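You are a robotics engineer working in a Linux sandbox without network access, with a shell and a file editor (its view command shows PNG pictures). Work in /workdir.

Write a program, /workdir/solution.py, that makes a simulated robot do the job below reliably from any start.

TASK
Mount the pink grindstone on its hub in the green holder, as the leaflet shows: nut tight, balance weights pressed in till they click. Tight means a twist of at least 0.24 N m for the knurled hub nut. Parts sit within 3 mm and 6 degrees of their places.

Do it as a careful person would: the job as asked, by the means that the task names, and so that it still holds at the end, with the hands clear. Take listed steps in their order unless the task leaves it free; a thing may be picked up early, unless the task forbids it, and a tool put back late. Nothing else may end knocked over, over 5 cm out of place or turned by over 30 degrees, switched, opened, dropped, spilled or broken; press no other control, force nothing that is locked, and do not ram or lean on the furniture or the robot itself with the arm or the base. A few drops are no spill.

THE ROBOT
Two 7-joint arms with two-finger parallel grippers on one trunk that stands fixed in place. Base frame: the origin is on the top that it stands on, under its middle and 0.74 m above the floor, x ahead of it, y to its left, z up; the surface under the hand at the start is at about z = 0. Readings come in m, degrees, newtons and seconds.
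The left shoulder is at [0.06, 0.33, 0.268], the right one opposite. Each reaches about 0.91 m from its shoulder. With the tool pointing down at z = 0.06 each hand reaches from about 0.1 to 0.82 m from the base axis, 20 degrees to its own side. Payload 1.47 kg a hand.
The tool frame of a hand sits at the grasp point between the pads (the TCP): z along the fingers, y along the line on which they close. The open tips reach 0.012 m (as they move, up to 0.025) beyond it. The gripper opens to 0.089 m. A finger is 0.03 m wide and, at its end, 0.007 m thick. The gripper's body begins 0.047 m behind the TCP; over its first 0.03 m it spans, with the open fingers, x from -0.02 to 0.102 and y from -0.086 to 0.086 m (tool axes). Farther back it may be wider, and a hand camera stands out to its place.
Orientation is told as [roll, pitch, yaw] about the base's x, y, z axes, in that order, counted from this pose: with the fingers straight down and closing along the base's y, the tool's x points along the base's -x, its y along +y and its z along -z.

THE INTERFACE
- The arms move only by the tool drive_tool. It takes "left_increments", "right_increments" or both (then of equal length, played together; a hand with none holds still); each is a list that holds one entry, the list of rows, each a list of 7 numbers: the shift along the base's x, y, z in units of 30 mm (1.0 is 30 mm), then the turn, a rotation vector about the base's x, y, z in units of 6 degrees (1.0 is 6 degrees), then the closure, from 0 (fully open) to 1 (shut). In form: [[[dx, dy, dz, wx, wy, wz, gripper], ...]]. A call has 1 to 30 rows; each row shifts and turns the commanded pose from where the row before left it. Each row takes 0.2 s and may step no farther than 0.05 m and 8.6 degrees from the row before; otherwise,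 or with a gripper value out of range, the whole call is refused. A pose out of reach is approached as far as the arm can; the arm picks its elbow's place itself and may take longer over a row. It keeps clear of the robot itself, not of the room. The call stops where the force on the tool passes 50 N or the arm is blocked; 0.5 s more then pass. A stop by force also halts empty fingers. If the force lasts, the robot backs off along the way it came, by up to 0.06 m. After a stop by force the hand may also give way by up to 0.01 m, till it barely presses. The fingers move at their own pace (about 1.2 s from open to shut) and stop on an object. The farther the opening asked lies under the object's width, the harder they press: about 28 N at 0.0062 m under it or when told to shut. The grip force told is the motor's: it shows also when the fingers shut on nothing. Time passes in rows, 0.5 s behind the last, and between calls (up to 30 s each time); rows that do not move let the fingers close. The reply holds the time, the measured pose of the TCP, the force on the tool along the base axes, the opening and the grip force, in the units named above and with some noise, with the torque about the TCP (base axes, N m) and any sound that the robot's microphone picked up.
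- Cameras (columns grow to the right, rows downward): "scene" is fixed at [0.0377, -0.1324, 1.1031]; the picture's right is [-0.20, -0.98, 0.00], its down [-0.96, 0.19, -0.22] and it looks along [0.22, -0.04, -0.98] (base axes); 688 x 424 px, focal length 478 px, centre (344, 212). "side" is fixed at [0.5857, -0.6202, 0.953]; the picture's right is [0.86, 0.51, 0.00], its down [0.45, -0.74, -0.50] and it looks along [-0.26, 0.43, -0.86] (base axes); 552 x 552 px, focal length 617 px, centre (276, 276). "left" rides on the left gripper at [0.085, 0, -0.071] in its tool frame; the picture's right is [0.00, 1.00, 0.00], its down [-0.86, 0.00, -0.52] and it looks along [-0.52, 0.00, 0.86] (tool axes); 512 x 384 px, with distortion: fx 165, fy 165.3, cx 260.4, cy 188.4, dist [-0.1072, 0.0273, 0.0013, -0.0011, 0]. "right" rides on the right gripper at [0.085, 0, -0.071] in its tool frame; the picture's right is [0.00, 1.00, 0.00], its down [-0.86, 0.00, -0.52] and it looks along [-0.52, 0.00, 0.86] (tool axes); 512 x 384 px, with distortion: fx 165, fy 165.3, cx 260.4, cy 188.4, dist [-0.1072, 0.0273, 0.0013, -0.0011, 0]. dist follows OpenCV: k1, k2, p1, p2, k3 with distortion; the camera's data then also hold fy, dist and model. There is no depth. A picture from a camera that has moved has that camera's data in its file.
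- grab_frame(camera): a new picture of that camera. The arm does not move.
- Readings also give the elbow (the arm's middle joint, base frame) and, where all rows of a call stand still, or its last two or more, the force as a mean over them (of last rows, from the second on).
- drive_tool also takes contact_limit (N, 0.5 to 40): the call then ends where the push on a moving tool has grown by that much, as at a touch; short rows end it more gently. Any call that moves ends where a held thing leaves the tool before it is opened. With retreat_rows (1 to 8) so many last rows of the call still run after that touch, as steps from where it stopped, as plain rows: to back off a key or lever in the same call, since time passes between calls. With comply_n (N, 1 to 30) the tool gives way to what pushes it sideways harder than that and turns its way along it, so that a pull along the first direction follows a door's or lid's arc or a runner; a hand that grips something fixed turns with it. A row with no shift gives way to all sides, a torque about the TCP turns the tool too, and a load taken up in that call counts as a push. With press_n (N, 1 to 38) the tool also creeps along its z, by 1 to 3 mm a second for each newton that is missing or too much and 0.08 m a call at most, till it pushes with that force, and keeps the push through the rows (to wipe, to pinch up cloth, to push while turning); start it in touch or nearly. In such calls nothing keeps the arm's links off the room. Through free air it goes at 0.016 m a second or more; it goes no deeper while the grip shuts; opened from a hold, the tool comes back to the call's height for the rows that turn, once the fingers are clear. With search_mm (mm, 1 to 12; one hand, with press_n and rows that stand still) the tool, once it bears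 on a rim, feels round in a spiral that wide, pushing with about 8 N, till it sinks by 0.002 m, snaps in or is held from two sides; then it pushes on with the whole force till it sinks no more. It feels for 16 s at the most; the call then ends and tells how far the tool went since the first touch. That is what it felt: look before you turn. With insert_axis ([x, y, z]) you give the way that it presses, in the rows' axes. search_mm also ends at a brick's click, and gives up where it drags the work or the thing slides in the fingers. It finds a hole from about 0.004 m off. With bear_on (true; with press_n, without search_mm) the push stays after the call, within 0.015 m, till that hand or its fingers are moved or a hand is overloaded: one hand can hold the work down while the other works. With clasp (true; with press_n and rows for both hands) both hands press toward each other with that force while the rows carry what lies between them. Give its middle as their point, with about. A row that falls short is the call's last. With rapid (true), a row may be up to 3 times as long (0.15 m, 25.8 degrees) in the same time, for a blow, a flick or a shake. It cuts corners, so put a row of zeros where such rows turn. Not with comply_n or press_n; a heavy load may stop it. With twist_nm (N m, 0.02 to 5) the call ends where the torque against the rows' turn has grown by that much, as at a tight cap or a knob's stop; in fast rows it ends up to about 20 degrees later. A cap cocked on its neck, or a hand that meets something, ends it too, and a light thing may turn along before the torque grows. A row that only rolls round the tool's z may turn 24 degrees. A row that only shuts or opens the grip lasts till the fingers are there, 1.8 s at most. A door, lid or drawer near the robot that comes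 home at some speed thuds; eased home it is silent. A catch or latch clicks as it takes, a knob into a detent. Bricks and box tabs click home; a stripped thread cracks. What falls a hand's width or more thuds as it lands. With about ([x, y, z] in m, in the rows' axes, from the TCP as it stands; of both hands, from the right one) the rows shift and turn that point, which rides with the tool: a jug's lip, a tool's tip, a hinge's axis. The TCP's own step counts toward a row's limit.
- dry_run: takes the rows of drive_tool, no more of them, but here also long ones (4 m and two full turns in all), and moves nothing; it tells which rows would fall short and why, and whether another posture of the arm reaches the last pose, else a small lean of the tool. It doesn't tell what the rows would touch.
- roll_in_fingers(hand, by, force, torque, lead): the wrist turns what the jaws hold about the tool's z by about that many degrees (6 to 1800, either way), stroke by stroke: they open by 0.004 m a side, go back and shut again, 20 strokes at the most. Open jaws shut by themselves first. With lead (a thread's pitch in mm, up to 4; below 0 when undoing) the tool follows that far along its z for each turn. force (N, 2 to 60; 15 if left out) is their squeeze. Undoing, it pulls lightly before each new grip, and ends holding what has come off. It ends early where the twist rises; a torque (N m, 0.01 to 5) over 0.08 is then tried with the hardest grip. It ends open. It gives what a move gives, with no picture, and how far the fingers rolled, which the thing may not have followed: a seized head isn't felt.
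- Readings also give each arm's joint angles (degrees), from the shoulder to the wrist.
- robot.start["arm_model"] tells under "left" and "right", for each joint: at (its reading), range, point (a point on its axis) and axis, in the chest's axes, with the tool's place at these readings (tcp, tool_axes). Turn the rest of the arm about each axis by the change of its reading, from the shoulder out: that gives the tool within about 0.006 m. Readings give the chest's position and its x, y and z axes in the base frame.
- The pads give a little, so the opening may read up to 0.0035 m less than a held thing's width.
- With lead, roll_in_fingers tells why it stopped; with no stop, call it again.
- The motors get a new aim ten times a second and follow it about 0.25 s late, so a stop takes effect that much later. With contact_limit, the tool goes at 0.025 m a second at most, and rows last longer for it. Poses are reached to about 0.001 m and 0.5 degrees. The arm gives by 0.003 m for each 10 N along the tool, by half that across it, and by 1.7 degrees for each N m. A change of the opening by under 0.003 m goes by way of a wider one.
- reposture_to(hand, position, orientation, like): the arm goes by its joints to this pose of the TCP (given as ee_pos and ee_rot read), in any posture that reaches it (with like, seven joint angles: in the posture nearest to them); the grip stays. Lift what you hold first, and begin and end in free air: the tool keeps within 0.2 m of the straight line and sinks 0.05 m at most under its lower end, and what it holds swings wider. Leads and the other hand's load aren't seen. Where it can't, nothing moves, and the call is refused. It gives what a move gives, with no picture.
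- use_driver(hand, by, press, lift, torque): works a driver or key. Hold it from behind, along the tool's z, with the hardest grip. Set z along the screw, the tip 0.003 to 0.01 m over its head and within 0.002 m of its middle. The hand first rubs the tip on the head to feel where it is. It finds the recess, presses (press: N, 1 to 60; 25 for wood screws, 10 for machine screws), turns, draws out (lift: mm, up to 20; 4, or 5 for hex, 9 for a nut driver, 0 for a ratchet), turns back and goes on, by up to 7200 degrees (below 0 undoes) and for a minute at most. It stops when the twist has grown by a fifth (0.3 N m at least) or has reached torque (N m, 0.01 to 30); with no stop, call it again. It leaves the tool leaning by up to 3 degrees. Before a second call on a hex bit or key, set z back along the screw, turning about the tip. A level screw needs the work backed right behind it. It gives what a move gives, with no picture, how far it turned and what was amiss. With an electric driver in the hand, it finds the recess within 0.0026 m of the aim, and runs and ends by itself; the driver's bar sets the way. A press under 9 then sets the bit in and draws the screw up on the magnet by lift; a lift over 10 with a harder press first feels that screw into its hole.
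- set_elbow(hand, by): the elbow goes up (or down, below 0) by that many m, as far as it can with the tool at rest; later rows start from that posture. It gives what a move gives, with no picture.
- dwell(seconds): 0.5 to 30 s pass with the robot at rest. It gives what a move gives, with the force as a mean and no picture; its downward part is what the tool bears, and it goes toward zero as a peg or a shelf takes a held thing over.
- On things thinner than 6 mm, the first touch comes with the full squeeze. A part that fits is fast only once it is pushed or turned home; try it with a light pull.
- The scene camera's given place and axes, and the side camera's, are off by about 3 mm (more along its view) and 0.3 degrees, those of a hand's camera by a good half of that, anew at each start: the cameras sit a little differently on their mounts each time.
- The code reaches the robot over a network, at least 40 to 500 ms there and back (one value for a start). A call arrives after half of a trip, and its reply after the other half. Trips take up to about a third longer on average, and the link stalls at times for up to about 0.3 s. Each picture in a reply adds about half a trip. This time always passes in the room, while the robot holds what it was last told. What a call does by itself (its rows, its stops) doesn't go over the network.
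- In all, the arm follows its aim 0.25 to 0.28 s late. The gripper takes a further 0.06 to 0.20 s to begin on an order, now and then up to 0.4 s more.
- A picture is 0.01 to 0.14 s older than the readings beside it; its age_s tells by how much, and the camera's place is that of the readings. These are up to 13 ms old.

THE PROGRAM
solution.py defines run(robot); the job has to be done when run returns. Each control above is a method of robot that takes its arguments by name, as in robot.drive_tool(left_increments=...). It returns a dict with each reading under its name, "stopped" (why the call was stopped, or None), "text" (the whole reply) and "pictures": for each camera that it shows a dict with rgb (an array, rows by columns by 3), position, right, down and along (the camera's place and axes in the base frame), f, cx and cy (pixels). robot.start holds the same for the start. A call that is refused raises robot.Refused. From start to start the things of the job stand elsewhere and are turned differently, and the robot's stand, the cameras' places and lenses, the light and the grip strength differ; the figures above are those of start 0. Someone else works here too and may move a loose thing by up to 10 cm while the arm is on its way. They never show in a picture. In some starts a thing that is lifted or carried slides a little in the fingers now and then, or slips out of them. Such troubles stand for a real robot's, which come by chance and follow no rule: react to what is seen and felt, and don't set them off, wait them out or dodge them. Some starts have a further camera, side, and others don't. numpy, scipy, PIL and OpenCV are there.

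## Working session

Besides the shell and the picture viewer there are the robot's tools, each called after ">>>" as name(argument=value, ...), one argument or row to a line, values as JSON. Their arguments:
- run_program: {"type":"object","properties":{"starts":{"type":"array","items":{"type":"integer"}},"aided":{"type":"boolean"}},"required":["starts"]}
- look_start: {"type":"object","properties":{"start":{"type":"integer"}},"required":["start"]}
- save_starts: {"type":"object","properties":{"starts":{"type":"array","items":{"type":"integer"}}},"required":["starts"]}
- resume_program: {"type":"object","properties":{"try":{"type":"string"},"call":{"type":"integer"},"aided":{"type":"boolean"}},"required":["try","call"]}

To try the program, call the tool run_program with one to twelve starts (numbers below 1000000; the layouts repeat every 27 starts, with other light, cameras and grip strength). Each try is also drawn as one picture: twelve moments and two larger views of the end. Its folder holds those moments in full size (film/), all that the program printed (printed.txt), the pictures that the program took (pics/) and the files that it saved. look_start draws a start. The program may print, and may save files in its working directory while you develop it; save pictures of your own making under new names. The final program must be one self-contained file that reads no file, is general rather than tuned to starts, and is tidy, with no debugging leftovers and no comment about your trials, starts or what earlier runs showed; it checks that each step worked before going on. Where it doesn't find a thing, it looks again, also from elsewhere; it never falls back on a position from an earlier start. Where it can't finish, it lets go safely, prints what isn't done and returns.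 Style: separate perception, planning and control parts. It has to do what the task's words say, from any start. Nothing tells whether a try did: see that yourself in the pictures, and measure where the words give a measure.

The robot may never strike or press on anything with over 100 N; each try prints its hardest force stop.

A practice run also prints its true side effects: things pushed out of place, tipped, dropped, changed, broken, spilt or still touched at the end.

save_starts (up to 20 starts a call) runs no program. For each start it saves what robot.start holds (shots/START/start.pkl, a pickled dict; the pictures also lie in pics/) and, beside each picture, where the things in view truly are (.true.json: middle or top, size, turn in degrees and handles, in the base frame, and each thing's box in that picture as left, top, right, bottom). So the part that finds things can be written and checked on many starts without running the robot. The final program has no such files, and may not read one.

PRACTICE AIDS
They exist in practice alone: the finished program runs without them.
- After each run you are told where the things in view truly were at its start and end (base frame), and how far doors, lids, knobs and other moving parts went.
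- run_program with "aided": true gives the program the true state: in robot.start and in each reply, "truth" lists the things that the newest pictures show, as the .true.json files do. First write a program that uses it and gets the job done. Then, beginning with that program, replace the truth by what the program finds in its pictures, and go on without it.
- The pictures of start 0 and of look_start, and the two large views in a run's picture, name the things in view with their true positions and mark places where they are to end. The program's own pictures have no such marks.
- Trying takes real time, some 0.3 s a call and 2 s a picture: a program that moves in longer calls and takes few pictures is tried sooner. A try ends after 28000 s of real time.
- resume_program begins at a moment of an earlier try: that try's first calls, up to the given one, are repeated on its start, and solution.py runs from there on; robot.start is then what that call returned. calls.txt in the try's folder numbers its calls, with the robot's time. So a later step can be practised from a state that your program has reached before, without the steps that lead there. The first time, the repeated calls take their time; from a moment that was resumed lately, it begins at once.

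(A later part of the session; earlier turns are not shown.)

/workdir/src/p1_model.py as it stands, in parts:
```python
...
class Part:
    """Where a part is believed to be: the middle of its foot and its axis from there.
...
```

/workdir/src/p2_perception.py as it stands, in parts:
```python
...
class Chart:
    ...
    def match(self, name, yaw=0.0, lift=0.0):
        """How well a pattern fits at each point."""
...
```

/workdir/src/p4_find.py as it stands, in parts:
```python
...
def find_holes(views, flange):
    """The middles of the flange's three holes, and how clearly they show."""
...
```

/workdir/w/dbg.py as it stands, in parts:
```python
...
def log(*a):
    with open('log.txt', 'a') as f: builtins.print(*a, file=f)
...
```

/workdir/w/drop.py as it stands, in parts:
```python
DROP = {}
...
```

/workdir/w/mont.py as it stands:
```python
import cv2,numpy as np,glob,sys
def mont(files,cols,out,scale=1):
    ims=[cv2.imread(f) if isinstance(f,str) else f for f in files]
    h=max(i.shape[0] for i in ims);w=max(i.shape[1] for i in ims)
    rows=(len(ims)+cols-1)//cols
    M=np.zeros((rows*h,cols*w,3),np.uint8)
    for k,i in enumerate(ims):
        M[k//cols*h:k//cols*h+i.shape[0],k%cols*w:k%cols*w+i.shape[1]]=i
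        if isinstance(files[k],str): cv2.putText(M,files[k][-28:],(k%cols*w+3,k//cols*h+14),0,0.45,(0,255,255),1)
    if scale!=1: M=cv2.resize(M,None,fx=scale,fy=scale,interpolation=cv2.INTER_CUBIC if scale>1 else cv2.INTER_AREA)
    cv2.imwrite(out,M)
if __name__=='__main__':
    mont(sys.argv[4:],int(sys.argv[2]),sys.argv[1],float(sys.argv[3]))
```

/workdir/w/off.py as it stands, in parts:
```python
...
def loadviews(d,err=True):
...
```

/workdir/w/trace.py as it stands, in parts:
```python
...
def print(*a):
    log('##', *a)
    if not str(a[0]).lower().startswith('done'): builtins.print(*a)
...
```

```bash
cd /workdir; python3 - <<'EOF'
import re,glob,collections
n=0;out=collections.defaultdict(list)
for f in sorted(glob.glob('/workdir/runs/0[12][0-9]_*/log.txt')):
    L=open(f).read().split('\n')
    if not any(l.startswith('## Done') for l in L) and not any('Setback' in l for l in L): continue
    n+=1;drop=False
    for i,l in enumerate(L):
        if l.startswith('## DROP'): drop=True
        m=re.match(r'## Setback: the (\w+) slipped',l)
        if m:
            if not drop:
                P=[x for x in L[max(0,i-8):i] if re.match(r'\s+[\d.]+ (drive|repos|dwell)',x)]
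                z=re.search(r'\[(.*?)\]',P[-1])[1].split()[2]
                out[m[1]].append(f[14:17]+'_'+f.split('start')[1][:-8]+':'+P[-1].split()[1]+z+('T' if any('thud' in x for x in L[i-4:i]) else ''))
            drop=False
print(n)
for k,v in out.items(): print(k,len(v),*v)
EOF
cat > w/c29.py <<'EOF'
from off import *
import re
o=[]
for d in sorted(glob.glob('/workdir/runs/02[358]_*')+glob.glob('/workdir/runs/019_*')):
    txt=open(d+'/log.txt').read()
    M=list(re.finditer(r'view (\d+) \S+ \S+\n\s+FIT check_grip flange \[(.*?)\] ax \[(.*?)\].*tilt (\d+)',txt))
    if not M: continue
    V,E=loadviews(d);V={v.id:v for v in V}
    m=M[0];o.append((round(float(find_holes([V[int(m[1])]],Part('flange',np.array(m[2].split(),float)/1000))[1]),2),int(m[4])))
print(sorted(o))
EOF
cd w; OMP_NUM_THREADS=1 python3 c29.py; grep -h "find_holes" -A3 ../runs/028_start60/log.txt | grep -o "; [0-9.]*\]" | head -4
```

```text
79
flange 4 017_8:drive133.3 021_56:drive150. 024_60:drive60.3 028_69:drive147.1
nut 5 018_22:drive155.4 019_15:drive156.2T 019_22:drive157.1 023_56:drive152.4 024_64:drive151.8
hub 5 018_4:drive170.4 023_55:repos196.T 024_55:repos180.8T 024_64:drive166.8 025_55:repos177.2T
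weight 3 019_22:repos154.4T 019_6:drive158.7T 028_65:drive143.3
blotter 5 024_59:drive143.5 024_60:drive143.9 025_59:drive144.4 025_60:repos144.9T 028_60:drive149.
[(0.03, 180), (0.15, 1), (0.16, 0), (0.21, 0), (0.23, 0), (0.23, 0), (0.23, 0), (0.24, 0), (0.26, 0), (0.26, 0), (0.27, 0), (0.28, 0), (0.28, 0), (0.28, 0), (0.29, 0), (0.3, 0), (0.3, 0), (0.33, 1), (0.34, 0), (0.35, 0), (0.36, 0), (0.38, 0), (0.4, 0), (0.41, 0), (0.44, 0), (0.45, 0), (0.5, 0), (0.53, 0), (0.53, 0), (0.57, 0)]
; 0.0228]
; 0.0279]
; 0.0311]
; 0.0343]
```

```bash
cd /workdir; wc -l src/*; cat src/p7_scout.py
```

```text
   321 src/p1_model.py
   240 src/p2_perception.py
   194 src/p3_fit.py
   116 src/p4_find.py
   545 src/p5_planning.py
   255 src/p6_control.py
   158 src/p7_scout.py
   535 src/p8_job.py
  2364 total


# ======================================================================================
# The job
# ======================================================================================

SURVEY_SIDES = {"left": (0.38, 0.2), "right": (-0.33, -0.17)}


def find_bench(rig):
    """The holder and the leaflet, with the views that showed them."""
    cameras = list(rig.robot.start["pictures"])
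    views = [rig.view(camera, picture) for camera, picture in rig.robot.start["pictures"].items()]
    for _ in range(4):
        holder = find_holder(views)
        leaflet = holder and find_leaflet(views, holder)
        if leaflet:
            holder.yaw = leaflet.yaw + wrap(holder.yaw - leaflet.yaw, 90)
            feet = [chain.shoulder - [plugs, 0, 0] for chain in rig.chains.values() for plugs in (0.0, 0.05)]
            return Bench(holder, leaflet, [np.zeros(3)] + feet), views
        for hand in HANDS:
            homeward = unit((rig.chains[hand].shoulder - rig.position(hand)) * [1, 1, 0])
            rig.shift(hand, 0.05 * homeward + 0.02 * UP, contact_limit=8)
        views += rig.look(*cameras)
    raise Trouble("no picture shows the holder and the leaflet")


class Scout:
    """Takes the cameras to where they show what is needed, and keeps the knowledge of the bench fresh."""

    def __init__(self, pilot):
        self.pilot, self.rig, self.planner, self.bench = pilot, pilot.rig, pilot.planner, pilot.planner.bench
        self.doubted = set()

    def look(self, *cameras):
        views = self.rig.look(*cameras)
        for view in views:
            view.screens = list(self.bench.parts)
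        return views

    def look_from(self, eyes, hands=HANDS, pitches=(5, 20), yaws=YAWS):
        """A view from one of the given places, if a hand gets to any."""
        stance = self.pilot.reach_any([stance for hand in hands for stance in self.planner.outlooks(
            hand, eyes, pitches, self.rig.opening(hand), yaws)])
        return self.look(stance.hand) if stance else []

    def look_over(self, hand, depth, side):
        """A view from high over a place in the holder's axes, or from nearer to the holder."""
        places = [[depth * (2 * share - 1), side * share, 0.27] for share in (1.0, 0.85, 0.7, 0.5)]
        return self.look_from(self.bench.holder.to_base(places), [hand])

    def survey(self, views):
        """Calibrates the hands' cameras on the holder and finds everything on the bench."""
        bench = self.bench
        for hand, sides in SURVEY_SIDES.items():
            for side in sides:
                views += self.look_over(hand, -0.04, side)
            views += self.circle_holder(hand)
        bench.holder, self.rig.mount_errors = calibrate(views, bench.holder)
        for view in views:
            view.remount(self.rig.mount_errors.get(view.camera, np.zeros(6)))
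        bench.leaflet = find_leaflet(views, bench.holder) or bench.leaflet
        bench.fixtures = find_fixtures(bench, views)
        bench.note(find_loose_parts(bench, views, *bench.bounds()))
        if any(map(bench.misses, COUNTS)):
            self.search_bench()
        bench.surveyed = True

    def circle_holder(self, hand):
        """Close views of the holder from four sides, in turn along the fingers and from straight above."""
        rotations, views = tool_rotation(0.0, YAWS), []
        wrists = np.copysign(1, self.rig.joints()[hand][6]) * np.array([135, 45, -45, -135])
        for wrist, aside in zip(wrists, (0.06, 0.0, 0.06, 0.0)):
            stances = self.planner.stances(
                hand, self.bench.holder.origin + 0.105 * UP - aside * rotations[:, :, 0], rotations, np.zeros(3),
                hand_boxes(FULL_OPENING, FULL_OPENING), self.planner.obstacles(), least=0.012)
            if self.pilot.reach_any([replace(stance, cost=abs(stance.joints[6] - wrist)) for stance in stances]):
                views += self.look(hand)
        return views

    def search_bench(self):
        views = [view for hand, sides in SURVEY_SIDES.items() for side in (1.1 * sides[0], 0.6 * sides[1])
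                 for depth in (-0.14, 0.08) for view in self.look_over(hand, depth, side)]
        self.bench.note(find_loose_parts(self.bench, views, *self.bench.bounds()))

    def search_near(self, point):
        """Looks afresh, from three sides, at the bench around a point."""
        point, inward, views = point * [1, 1, 0], self.bench.holder.origin - point * [1, 1, 0], []
        for offset in 0.085 * heading(self.bench.holder.yaw + np.array([70.0, 180.0, 290.0])):
            views += self.look_from([point + offset + share * inward + 0.24 * UP for share in (0.0, 0.25, 0.5)])
        self.bench.note(find_loose_parts(self.bench, views, point - 0.18, point + 0.18))

    def search_for(self, kind, points):
        """Searches round one point after another, till no part of a kind is missing."""
        while points and self.bench.misses(kind):
            self.search_near(points[0])
            points = [point for point in points if level_gap(point, points[0]) > 0.13]

    def lose(self, part):
        """Forgets a part that is not where it was thought to be; looks there, and on the way on which it slipped."""
        if part in self.bench.parts:
            self.bench.parts.remove(part)
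        trail, self.pilot.trail = self.pilot.trail, []
        self.search_for(part.kind, [part.middle] + trail)

    def loose(self, kind):
        """The loose parts of a kind; at least one."""
        bench = self.bench
        if not bench.loose(kind):
            self.search_bench()
        if not bench.loose(kind):
            spots = lattice([-0.22, 0.0, 0.22], spaced(-0.44, 0.48, 0.23), [0.0])
            self.search_for(kind, list(bench.holder.to_base(sorted(spots, key=np.linalg.norm))))
        if not bench.loose(kind):
            raise Trouble(f"no loose {kind} is to be seen in a pose from which it can be mounted")
        return bench.loose(kind)

    @staticmethod
    def confirm(part, views):
        """Makes a part's place more exact; false if the views show that it is not there."""
        if not best_views(views, part.middle):
            return True
        seen, support = fit_resting(views, [part], 0.004)
        if support < 0.75 * LEAST_SUPPORT[part.kind]:
            return False
        part.foot, part.axis = seen.foot, seen.axis
        return True

    def expect(self, part, views):
        """Makes sure that a part and its neighbours are where they are thought to be, or else looks for them."""
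        if not self.confirm(part, views):
            self.lose(part)
            raise Setback(f"the {part.kind} is no longer where it was seen")
        strays = [stray for stray in self.strayed(views, part.middle) if stray.kind not in self.doubted]
        if strays:
            self.doubted.add(strays[0].kind)
            self.search_near(strays[0].middle)
            raise Setback(f"a {strays[0].kind} nearby did not show where it was seen")

    def strayed(self, views, point):
        """The loose parts near a point that the views should show plainly, but do not."""
        def plain(part):
            points = part_spheres(part)[::5, :3]
            return any(in_sight(view, points, part.kind).all() for view in best_views(views, part.middle))

        return [part for part in self.bench.loose() if level_gap(part.middle, point) < 0.2 and plain(part)
                and fit_resting(views, [part], 0.004)[1] < 0.6 * LEAST_SUPPORT[part.kind]]

    def circle_stack(self, count):
        """Close views of the stack from several sides, with the nearer hand."""
        hand = min(HANDS, key=lambda hand: np.linalg.norm(self.rig.position(hand) - self.bench.holder.origin))
        views, first = [], azimuth(self.rig.rotation(hand)[:, 0])
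        for bearing in first + np.arange(count) * 120.0:
            eyes = [self.bench.holder.origin + 0.05 * heading(bearing + swerve) + 0.225 * UP for swerve in (0, 35, -35)]
            views += self.look_from(eyes, [hand], (0,), bearing + np.array([180.0, 150.0, 210.0]))
        if len(views) < 2:
            views += self.look(hand)
        return views
```

```bash
cd /workdir; cat src/p8_job.py
```

```text
ATTEMPTS = 9
NUT_TORQUES = (0.32, 0.28)
# The hands' push on the stone; one that lies on the fingers would ride up them if it were pushed harder.
CRADLE_FORCE, CLASP_FORCE = 5.0, 18.0
# How high and how slanted a seated part may look; one that is not seated stands higher than that.
SEAT_TOLERANCES = {"hub": (0.005, 6), "blotter": (0.003, 6), "stone": (0.003, 4), "flange": (0.003, 7),
                   "nut": (0.003, 9)}


class Handler:
    """Takes up, carries and sets down parts with one hand."""

    def __init__(self, scout):
        self.scout, self.pilot, self.rig = scout, scout.pilot, scout.rig
        self.planner, self.bench = scout.planner, scout.bench

    def in_hand(self, hand):
        return self.pilot.held[hand].moved(self.rig.rotation(hand), self.rig.position(hand))

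    def in_tool_axes(self, hand, part):
        return part.seen_from(self.rig.rotation(hand), self.rig.position(hand))

    def fetch(self, kind, seats):
        """Takes up a loose part of a kind so that it can go to one of the seats for its grip; gives the hand."""
        parts = self.scout.loose(kind)
        hand = self.take_up(parts, grips, lambda hand, held: self.planner.placings(hand, held, seats(held)))
        if hand is None:
            self.set_aside(parts[0])
            raise Setback(f"the {kind} first had to be moved to where there is more room")
        return hand

    def set_aside(self, part):
        """Moves a loose part to a free spot on the bench, and as nearly upright as can be."""
        for lean in (0, *part.shape.toppled) if part.lying else (0,):
            places = self.planner.handy_places(part, lean)
            ways = partial(bench_grips, lean=lean) if part.lying else grips
            if hand := self.take_up([part], ways, partial(self.planner.settings, places)):
                if not self.set_down(hand, places):
                    raise Setback(f"the {hand} arm finds no way to a free spot")
                return
        self.scout.lose(part)
        raise Setback(f"no hand can take up the {part.kind} at {part.middle.round(3)}")

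    def set_down(self, hand, places):
        """Sets the held part down at one of the places on the bench; tells whether the hand got to any."""
        if not self.pilot.reach_any(self.planner.settings(places, hand, self.pilot.held[hand])):
            return False
        self.check_grip(hand)
        level = places[0][0].foot * UP
        self.rig.shift(hand, -backing(self.rig.rotation(hand), self.rise(hand, level) - 0.006), contact_limit=5)
        self.lower(hand, level, 3)
        part = self.release(hand)
        part.foot[2] = level[2]
        self.bench.parts.append(part)
        self.scout.expect(part, self.scout.look(hand))
        return True

    def take_up(self, parts, ways, onward):
        """Takes up the handiest of the parts; gives the hand, or None."""
        spoilt = []
        for _ in range(ATTEMPTS):
            plans = [(part, *plan) for part in parts
                     if (plan := self.planner.picking(part, ways(part), onward, spoilt))]
            if not plans:
                break
            part, stance, held = min(plans, key=lambda plan: plan[1].cost - 10 * plan[0].lying)
            self.rig.set_opening(stance.hand, held.span + JAW_ROOM)
            if self.pilot.reach(stance) and self.grasp(part, stance, held):
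                return stance.hand
            spoilt.append(stance)
        return None

    def grasp(self, part, stance, held):
        """Goes down to a part, grips it and comes back up; tells whether it is in the hand."""
        rig, hand, rotation = self.rig, stance.hand, stance.rotation
        self.scout.expect(part, self.scout.look(hand))
        if not rig.reaches({hand: (part.foot - rotation @ held.foot, rotation)}):
            return False
        aloft = backing(rotation, part.shape.height * abs(part.axis[2]) * 0.5 + 0.018)
        rig.move(hand, part.foot - rotation @ held.foot + aloft, rotation)
        views = self.scout.look(hand)
        if self.scout.confirm(part, views):
            position = part.foot - rotation @ held.foot
            rig.align(hand, position, rotation, speed=0.025, contact_limit=5)
            if np.linalg.norm(rig.position(hand) - position) < 0.003 and self.grip(hand, part, held):
                rig.shift(hand, LIFT_OFF * UP, speed=0.02)
                rig.move(hand, stance.position, rotation)
                self.pilot.check_hold(hand)
                return True
        rig.move(hand, stance.position, rotation)
        self.scout.expect(part, views)
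        return False

    def grip(self, hand, part, held):
        """Closes the fingers on a part, lightly on card; tells whether they have it."""
        self.rig.set_opening(hand, held.span - (0.003 if part.kind == "blotter" else 0.009))
        across, _, along = self.in_tool_axes(hand, part).foot
        self.pilot.held[hand] = replace(held, foot=np.array([across, held.foot[1], along]))
        if not self.pilot.holds(hand):
            self.pilot.held[hand] = None
            self.rig.set_opening(hand, held.span + JAW_ROOM)
            return False
        self.bench.parts.remove(part)
        return True

    def check_grip(self, hand):
        """Measures how the part sits between the fingers."""
        views = self.scout.look(hand)
        self.pilot.check_hold(hand)
        part, _ = fit_held(views, self.in_hand(hand), self.rig.rotation(hand)[:, 1])
        self.pilot.held[hand] = self.in_tool_axes(hand, part)

    def bring(self, hand, seats, entry):
        """Takes the held part, upright, to just over the height at which it enters a seat; gives that seat."""
        options = seats(self.pilot.held[hand])
        stance = self.pilot.reach_any(self.planner.placings(hand, self.pilot.held[hand], options))
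        if not stance:
            raise Setback(f"the {hand} arm finds no way to the place of the {self.pilot.held[hand].kind}")
        seat = min((foot for foot, _ in options), key=lambda foot: level_gap(foot, self.in_hand(hand).foot))
        for clearance in (0.014, 0.004):
            self.check_grip(hand)
            position = seat * [1, 1, 0] + (entry + clearance) * UP - stance.rotation @ self.pilot.held[hand].foot
            self.rig.align(hand, position, stance.rotation, speed=0.025, contact_limit=6)
        return seat

    def rise(self, hand, seat):
        """How far the held part is over its seat."""
        return self.in_hand(hand).foot[2] - seat[2]

    def lower(self, hand, seat, force):
        """Lowers the held part till it bears on something."""
        self.pilot.check_hold(hand)
        self.rig.feel([hand], -(self.rise(hand, seat) + 0.004) * UP, force)

    def feel_in(self, hand, seat, force, search_mm=3):
        """Lowers the held part; if it bears on a rim, feels round for the way in. Tells whether it is in."""
        self.lower(hand, seat, force)
        if self.rise(hand, seat) > 0.003:
            self.check_grip(hand)
        if self.rise(hand, seat) > 0.003:
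            self.rig.stand(hand, 3, press_n=force, search_mm=search_mm, insert_axis=[0, 0, -1])
        return self.rise(hand, seat) < 0.003

    def release(self, hand):
        """Lets go and rises clear; gives the part as it was last held."""
        part, rig = self.in_hand(hand), self.rig
        rig.set_opening(hand, self.pilot.held[hand].span + (0.008 if part.kind == "weight" else JAW_ROOM))
        self.pilot.held[hand] = None
        self.withdraw(hand)
        return part

    def withdraw(self, hand):
        rig = self.rig
        rig.shift(hand, backing(rig.rotation(hand), 0.015), speed=0.03)
        rig.shift(hand, max(CARRY_HEIGHT + 0.03 - rig.position(hand)[2], 0.005) * UP)

    def press(self, point, yaws, opening, force):
        """Feels down with the fingertips towards a point of the stack; tells how far over it they met something."""
        stance = self.pilot.reach_any(self.planner.pressings(point, yaws, opening))
        if not stance:
            raise Trouble("no hand gets over the stack to press on it")
        rig, hand = self.rig, stance.hand
        rig.set_opening(hand, opening)
        touching, way = point + tip_depth(opening) * UP, STUD_TOP + 0.008 - point[2]
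        rig.align(hand, touching + way * UP, stance.rotation, contact_limit=5)
        rig.feel([hand], -(way + 0.003 + 0.0003 * force) * UP, force)
        rise = rig.position(hand)[2] - touching[2]
        rig.move(hand, stance.position, speed=0.05)
        return rise

    def put_down(self, hand):
        """Sets whatever is still in the hand down on what is beneath it; gives the part as it was last held."""
        if self.pilot.holds(hand):
            self.rig.feel([hand], -(self.in_hand(hand).foot[2] + 0.004) * UP, 3, speed=0.02)
        return self.release(hand)


class StoneBearer:
    """Takes the stone from its rest to the hub between both hands."""

    def __init__(self, scout):
        self.scout, self.pilot, self.rig = scout, scout.pilot, scout.rig
        self.planner, self.bench = scout.planner, scout.bench
        self.cradle, self.stone, self.source = None, None, None

    def inward(self, hand):
        return unit(self.rig.rotation(hand)[:, 2] * [1, 1, 0])

    def go_to(self, foot, gap, speed, **options):
        ways = {hand: self.cradle.pose(hand, foot, gap)[0] - self.rig.position(hand) for hand in HANDS}
        return self.rig.move_both(ways, speed, **options)

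    def squeeze(self, steps):
        """Brings the hands' push on the stone's rim to what its hold needs; tells whether that was reached."""
        wanted = CRADLE_FORCE if self.cradle.touch < 0 else CLASP_FORCE
        for _ in range(steps):
            lacks = {hand: wanted + self.rig.force(hand) @ self.inward(hand) for hand in HANDS}
            if np.mean(list(lacks.values())) < 1.5:
                return True
            self.rig.move_both({hand: min(lacks[hand] / 2200, 0.003) * self.inward(hand) for hand in HANDS}, 0.01)
        return False

    def take(self, stone, cradle):
        """Lifts the stone; tells whether it came up."""
        rig, self.cradle, aloft = self.rig, cradle, carried(stone.foot, CRADLE_HEIGHT)
        for hand in HANDS:
            rig.set_opening(hand, cradle.opening)
            stance = self.planner.stance_at(hand, *cradle.pose(hand, aloft, cradle.free_gap))
            if not self.pilot.reach(stance, other_stays=hand == HANDS[1]):
                return False
        self.scout.expect(stone, self.scout.look(*HANDS))
        if not rig.reaches({hand: cradle.pose(hand, stone.foot, 0.0) for hand in HANDS}):
            return False
        self.go_to(stone.foot + 0.045 * UP, cradle.free_gap, 0.08)
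        views = self.scout.look(*HANDS)
        if self.scout.confirm(stone, views) and not self.go_to(stone.foot, cradle.free_gap, 0.02, contact_limit=6):
            if not self.go_to(stone.foot, 0.001, 0.02, contact_limit=6) and self.squeeze(10):
                self.bench.parts.remove(stone)
                self.stone, self.source = stone, stone.foot
                self.bear(stone.foot + 0.012 * UP, 0.015)
                self.check_hold()
                self.bear(aloft, 0.05)
                return True
            self.part_hands({hand: cradle.pose(hand, stone.foot, cradle.free_gap + 0.003)[0] for hand in HANDS})
        self.raise_hands()
        self.scout.expect(stone, views)
        return False

    def bear(self, foot, speed, swung=0.0):
        """Carries the stone to a place and a share of the swing.

        The robot stops when a finger loses touch; the hold is then checked before going on.
        """
        rig = self.rig
        for _ in range(ATTEMPTS):
            swing = np.mean([wrap(self.cradle.bearings[hand] + swung * self.cradle.swing - azimuth(-self.inward(hand)))
                             for hand in HANDS])
            held = [self.stone.seen_from(rig.rotation(hand), rig.position(hand)) for hand in HANDS]
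            paths = rig.carrying(self.stone.foot, foot - self.stone.foot, swing * UP, speed)
            if not rig.reaches({hand: (places[-1], axes[-1]) for hand, (places, axes) in paths.items()}):
                raise Setback("the arms cannot both reach the stone's next place")
            stopped = rig.follow(paths)
            self.stone = Part("stone", np.mean([part.moved(rig.rotation(hand), rig.position(hand)).foot
                                                for part, hand in zip(held, HANDS)], axis=0))
            if not stopped:
                return
            self.check_hold()
        raise Setback("the arms were stopped again and again while they carried the stone")

    def check_hold(self):
        """Renews the squeeze and measures how the stone lies between the hands."""
        felt = self.squeeze(3)
        guesses = [pose for sunk in (0.0, 0.004) for pose in leaning(self.stone.moved(np.eye(3), -sunk * UP), 5, 10)]
        stone, support = fit_part(self.scout.look(*HANDS), guesses, np.eye(3), 0.005, LEVEL)
        if support > 0.8 * LEAST_SUPPORT["stone"] and stone.foot[2] > self.stone.foot[2] - 0.008:
            self.stone = stone
        elif not felt:
            raise Setback("the stone is neither seen nor felt between the hands")

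    def put_on(self):
        """Sets the lifted stone on the hub."""
        for height, speed in ((CRADLE_HEIGHT, 0.05), (STUD_TOP + 0.006, 0.02), (SPIGOT_TOP + 0.004, 0.02)):
            self.check_hold()
            self.bear(self.bench.holder.origin + height * UP, speed, swung=1.0)
        self.put_down(STONE_SEAT)

    def put_back(self):
        """Sets the stone down on the hub if it is over that, or else where it came from; gives it as last held."""
        if level_gap(self.stone.foot, self.bench.holder.origin) < 0.01:
            return self.put_down(STONE_SEAT)
        if level_gap(self.stone.foot, self.source) > 0.004 and self.squeeze(4):
            with contextlib.suppress(Setback):
                self.bear(carried(self.source, CRADLE_HEIGHT), 0.03)
        return self.put_down(self.source[2])

    def put_down(self, height):
        """Lowers the stone till it bears on something, at a height at the latest; lets go and gives it as last held."""
        rig, stone, self.stone = self.rig, self.stone, None
        lowest = rig.position("left")[2] + height - 0.003 - stone.foot[2]
        apart = {hand: rig.position(hand) - (self.cradle.free_gap + 0.004) * self.inward(hand) for hand in HANDS}
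        for _ in range(ATTEMPTS):
            stopped = rig.feel(HANDS, (lowest - rig.position("left")[2]) * UP, 8)
            if LOST_TOUCH not in (stopped or "") or rig.position("left")[2] < lowest + 0.006 or not self.squeeze(3):
                break
        self.part_hands(apart)
        self.raise_hands()
        return stone

    def part_hands(self, goals):
        """A move ends where the fingers lose touch, so it is repeated."""
        for _ in range(4):
            ways = {hand: (goals[hand] - self.rig.position(hand)) * [1, 1, 0] for hand in HANDS}
            if max(map(np.linalg.norm, ways.values())) > 0.002:
                self.rig.move_both(ways, 0.01)

    def raise_hands(self):
        self.rig.move_both({hand: max(CRADLE_HEIGHT - self.rig.position(hand)[2], 0.005) * UP for hand in HANDS}, 0.06)


class Job:
    """The steps of the leaflet, each with a check of whether it worked."""

    def __init__(self, scout):
        self.scout, self.pilot, self.rig = scout, scout.pilot, scout.rig
        self.planner, self.bench = scout.planner, scout.bench
        self.handler, self.bearer = Handler(scout), StoneBearer(scout)
        self.failed_cradles, self.empty_holes, self.nut_is_tight = [], [], False

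    def steps(self):
        """For each of STEP_NAMES, what is done and what tells whether it worked."""
        def ring(kind, seat):
            return partial(self.mount_ring, kind, seat), partial(self.inspect_ring, kind, seat)

        return [(self.mount_hub, partial(self.inspect, "hub", HUB_SEAT)),
                ring("blotter", LOWER_BLOTTER_SEAT),
                (self.mount_stone, partial(self.inspect_ring, "stone", STONE_SEAT)),
                ring("blotter", UPPER_BLOTTER_SEAT),
                ring("flange", FLANGE_SEAT),
                (self.start_nut, partial(self.inspect, "nut", NUT_START)),
                (self.tighten_nut, self.inspect_nut),
                *[(self.mount_weight, self.inspect_weight)] * COUNTS["weight"]]

    def persist(self, act, check):
        """Repeats a step till its check is passed. A part that fell over the holder may be in its place."""
        for _ in range(ATTEMPTS):
            try:
                act()
            except Setback as setback:
                print(f"Setback: {setback}.")
                part = self.empty_hands()
                if part is None:
                    continue
                if level_gap(part.foot, self.bench.holder.origin) > 0.03:
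                    self.scout.lose(part)
                    continue
            if check():
                return
        raise Trouble(f"{ATTEMPTS} attempts have failed")

    def empty_hands(self):
        """Sets down what is held; gives the part as it was last held, or None."""
        for hand in HANDS:
            if self.pilot.held[hand]:
                return self.handler.put_down(hand)
        return self.bearer.put_back() if self.bearer.stone else None

    def stand_clear(self):
        self.empty_hands()
        for hand in HANDS:
            self.pilot.make_way(hand, spheres(self.bench.holder.origin + STUD_TOP * UP, 0.12))

    def on_axis(self, height):
        return lambda _: [(self.bench.holder.origin + height * UP, yaw) for yaw in YAWS]

    def in_holes(self, held):
        """The fingers stay on the weight's outer side."""
        flip = 180 * (held.middle[0] < 0)
        return [(hole, azimuth(hole - self.bench.holder.origin) + flip) for hole in self.empty_holes]

    def inspect(self, kind, seat):
        """Whether a part that was just let go sits at its height on the holder's axis."""
        origin, (most_rise, most_lean) = self.bench.holder.origin, SEAT_TOLERANCES[kind]
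        part, support = fit_stacked(self.scout.circle_stack(2), kind, origin, spaced(seat, seat + 0.027, 0.003))
        if support < 0.8 * SURE_SUPPORT[kind]:
            self.scout.lose(part)
            return False
        if level_gap(part.foot, origin) < 0.003 and -0.006 < part.foot[2] - seat < most_rise and part.lean < most_lean:
            part = Part(kind, origin + seat * UP, mounted=True)
        self.bench.parts.append(part)
        return part.mounted

    def inspect_ring(self, kind, seat):
        """As inspect, but a part that has caught on the spigot is first pushed down."""
        origin = self.bench.holder.origin
        if self.inspect(kind, seat):
            return True
        for part in self.bench.loose(kind):
            if level_gap(part.middle, origin) < 0.008:
                yaws = YAWS[np.abs(wrap(YAWS + 90 - azimuth(part.axis), 180)) < (40 if part.lean > 5 else 91)]
                self.handler.press(origin + (seat + part.shape.height) * UP, yaws, SHAPES["hub"].grip_width + 0.009,
                                   5 if kind == "blotter" else 10)
                self.bench.parts.remove(part)
                return self.inspect(kind, seat)
        return False

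    def mount_hub(self):
        """The square foot is turned on the socket's rim till it drops in."""
        rig, handler, seats = self.rig, self.handler, self.on_axis(HUB_SEAT)
        if (hub := self.scout.loose("hub")[0]).lying:
            handler.set_aside(hub)
        hand = handler.fetch("hub", seats)
        seat = handler.bring(hand, seats, COLLAR_TOP)
        handler.lower(hand, seat, 5)
        angle = self.planner.swing(rig.stance(hand), seat, 100.0, rig.opening(hand))
        if handler.rise(hand, seat) > 0.004 and angle:
            turns = turn(np.outer(np.linspace(0, angle, MOST_ROWS + 1)[1:], UP))
            rig.follow({hand: (seat + turns @ (rig.position(hand) - seat), turns @ rig.rotation(hand))},
                       press_n=6, insert_axis=[0, 0, -1], twist_nm=0.15)
            rig.stand(hand, 10, press_n=6, insert_axis=[0, 0, -1])
        handler.release(hand)

    def mount_ring(self, kind, height):
        handler, seats = self.handler, self.on_axis(height)
        hand = handler.fetch(kind, seats)
        seat = handler.bring(hand, seats, SPIGOT_TOP)
        if kind == "blotter":
            handler.lower(hand, seat, 5)
        else:
            handler.feel_in(hand, seat, 6)
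        handler.release(hand)

    def clear_round_holder(self):
        """Moves away the loose parts that the mounted stone would make hard to get at."""
        for part in self.bench.loose():
            if part.kind != "stone" and level_gap(part.middle, self.bench.holder.origin) < 0.16:
                if self.planner.later_effort(part, grips(part)) > 3.5:
                    self.handler.set_aside(part)

    def mount_stone(self):
        self.clear_round_holder()
        stone = self.scout.loose("stone")[0]
        cradle = self.planner.cradling(stone, self.failed_cradles)
        if cradle is None:
            others = [part for part in self.bench.loose() if part is not stone]
            self.handler.set_aside(min(others, key=lambda part: level_gap(part.middle, stone.middle)))
            raise Setback("room had to be made beside the stone")
        if not self.bearer.take(stone, cradle):
            self.failed_cradles.append(cradle)
            raise Setback("the hands got no hold of the stone")
        self.bearer.put_on()

    def start_nut(self):
        """Only the nut's foot takes the thread; a nut that slides over it is laid aside to be turned over."""
        handler, seats = self.handler, self.on_axis(NUT_START)
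        hand = handler.fetch("nut", seats)
        seat = handler.bring(hand, seats, STUD_TOP)
        handler.feel_in(hand, seat, 5)
        if handler.rise(hand, seat) < -0.002:
            handler.lower(hand, seat - 0.004 * UP, 5)
        if handler.rise(hand, seat) < -0.0055:
            self.rig.shift(hand, (CARRY_HEIGHT - handler.in_hand(hand).foot[2]) * UP, speed=0.02)
            self.pilot.held[hand] = self.pilot.held[hand].flipped()
            for lean in (90, 180):
                if handler.set_down(hand, self.planner.handy_places(handler.in_hand(hand), lean)):
                    break
            raise Setback("the nut slid over the thread")
        handler.release(hand)

    def tighten_nut(self):
        """Rolls the nut down; the lesser torque is for fingers that slip before the greater one."""
        rig, nut = self.rig, self.bench.stack("nut")[0]
        held, _ = next(grips(nut))
        stance = self.pilot.reach_any([
            replace(stance, cost=stance.cost + abs(stance.joints[6]) / 200)
            for hand in HANDS for stance in self.planner.placings(hand, held, self.on_axis(NUT_SEAT)(held))])
        if not stance:
            raise Trouble("no hand gets over the nut")
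        hand = stance.hand
        rig.set_opening(hand, nut.shape.grip_width + JAW_ROOM)
        rig.align(hand, nut.foot - stance.rotation @ held.foot, stance.rotation, speed=0.025, contact_limit=5)
        self.nut_is_tight = any(rig.screw(hand, torque) for torque in NUT_TORQUES)
        nut.foot[2] = max((rig.position(hand) + rig.rotation(hand) @ held.foot)[2], NUT_SEAT)
        self.handler.withdraw(hand)

    def inspect_nut(self):
        """Whether the tight nut bears on the flange; the flange's holes are found in the same views."""
        views, nut = self.scout.circle_stack(3), self.bench.stack("nut")[0]
        seen, _ = fit_stacked(views, "nut", self.bench.holder.origin, spaced(NUT_SEAT, STUD_TOP, 0.003))
        nut.foot[2] = max(seen.foot[2], NUT_SEAT)
        holes, clearness = find_holes(views, self.bench.stack("flange")[0])
        self.empty_holes = list(holes * [1, 1, 0] + WEIGHT_SEAT * UP)
        return self.nut_is_tight and nut.foot[2] < NUT_SEAT + 0.0025 and clearness > 0.1

    def mount_weight(self):
        handler = self.handler
        self.rig.sounds.clear()
        hand = handler.fetch("weight", self.in_holes)
        for search_mm in (3, 4, 5):
            seat = handler.bring(hand, self.in_holes, NUT_SEAT)
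            if handler.feel_in(hand, seat, 10, search_mm) or self.rig.heard_click():
                break
            self.rig.shift(hand, (CARRY_HEIGHT - handler.in_hand(hand).foot[2]) * UP, speed=0.03)
        else:
            handler.lower(hand, seat, 5)
        handler.release(hand)

    def inspect_weight(self):
        """Whether a further weight stands in a hole and has clicked; it is pressed home if it has not yet."""
        views = self.scout.circle_stack(2)
        weights = [Part("weight", hole, mounted=True) for hole in self.empty_holes]
        supports = [fit_resting(views, [weight], 0.002)[1] for weight in weights]
        weight = weights[int(np.argmax(supports))]
        if not self.rig.heard_click() and not (max(supports) > LEAST_SUPPORT["weight"] and self.press_home(weight)):
            self.scout.lose(weight)
            return False
        if any("pop" in sound for sound in self.rig.sounds):
            for earlier in self.bench.stack("weight"):
                self.press_home(earlier)
        self.bench.parts.append(weight)
        del self.empty_holes[weights.index(weight)]
        return True

    def press_home(self, weight):
        """Presses on a weight with shut fingertips that miss the nut; tells whether it clicked or is that deep."""
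        outward = azimuth(weight.foot - self.bench.holder.origin)
        point = weight.foot + weight.shape.height * UP + 0.011 * heading(outward)
        for force in (14, 24):
            rise = self.handler.press(point, outward + np.array([0.0, 180.0]), 0.0, force)
            if self.rig.heard_click():
                return True
        return abs(rise) < 0.002


STEP_NAMES = ("hub into the holder", "first blotter on", "stone on", "second blotter on", "outer flange on",
              "nut on the stud", "nut tight", "first weight in", "second weight in", "third weight in")


def run(robot):
    job, done = None, 0
    try:
        rig = Rig(robot)
        bench, views = find_bench(rig)
        job = Job(Scout(Pilot(rig, Planner(rig.chains, bench))))
        job.scout.survey(views)
        for act, check in job.steps():
            job.persist(act, check)
            print(f"Done: {STEP_NAMES[done]}.")
            done += 1
    except (Trouble, robot.Refused) as trouble:
        print(f"Stopped: {trouble}. Not done: {', '.join(STEP_NAMES[done:])}.")
    finally:
        if job:
            job.stand_clear()
```

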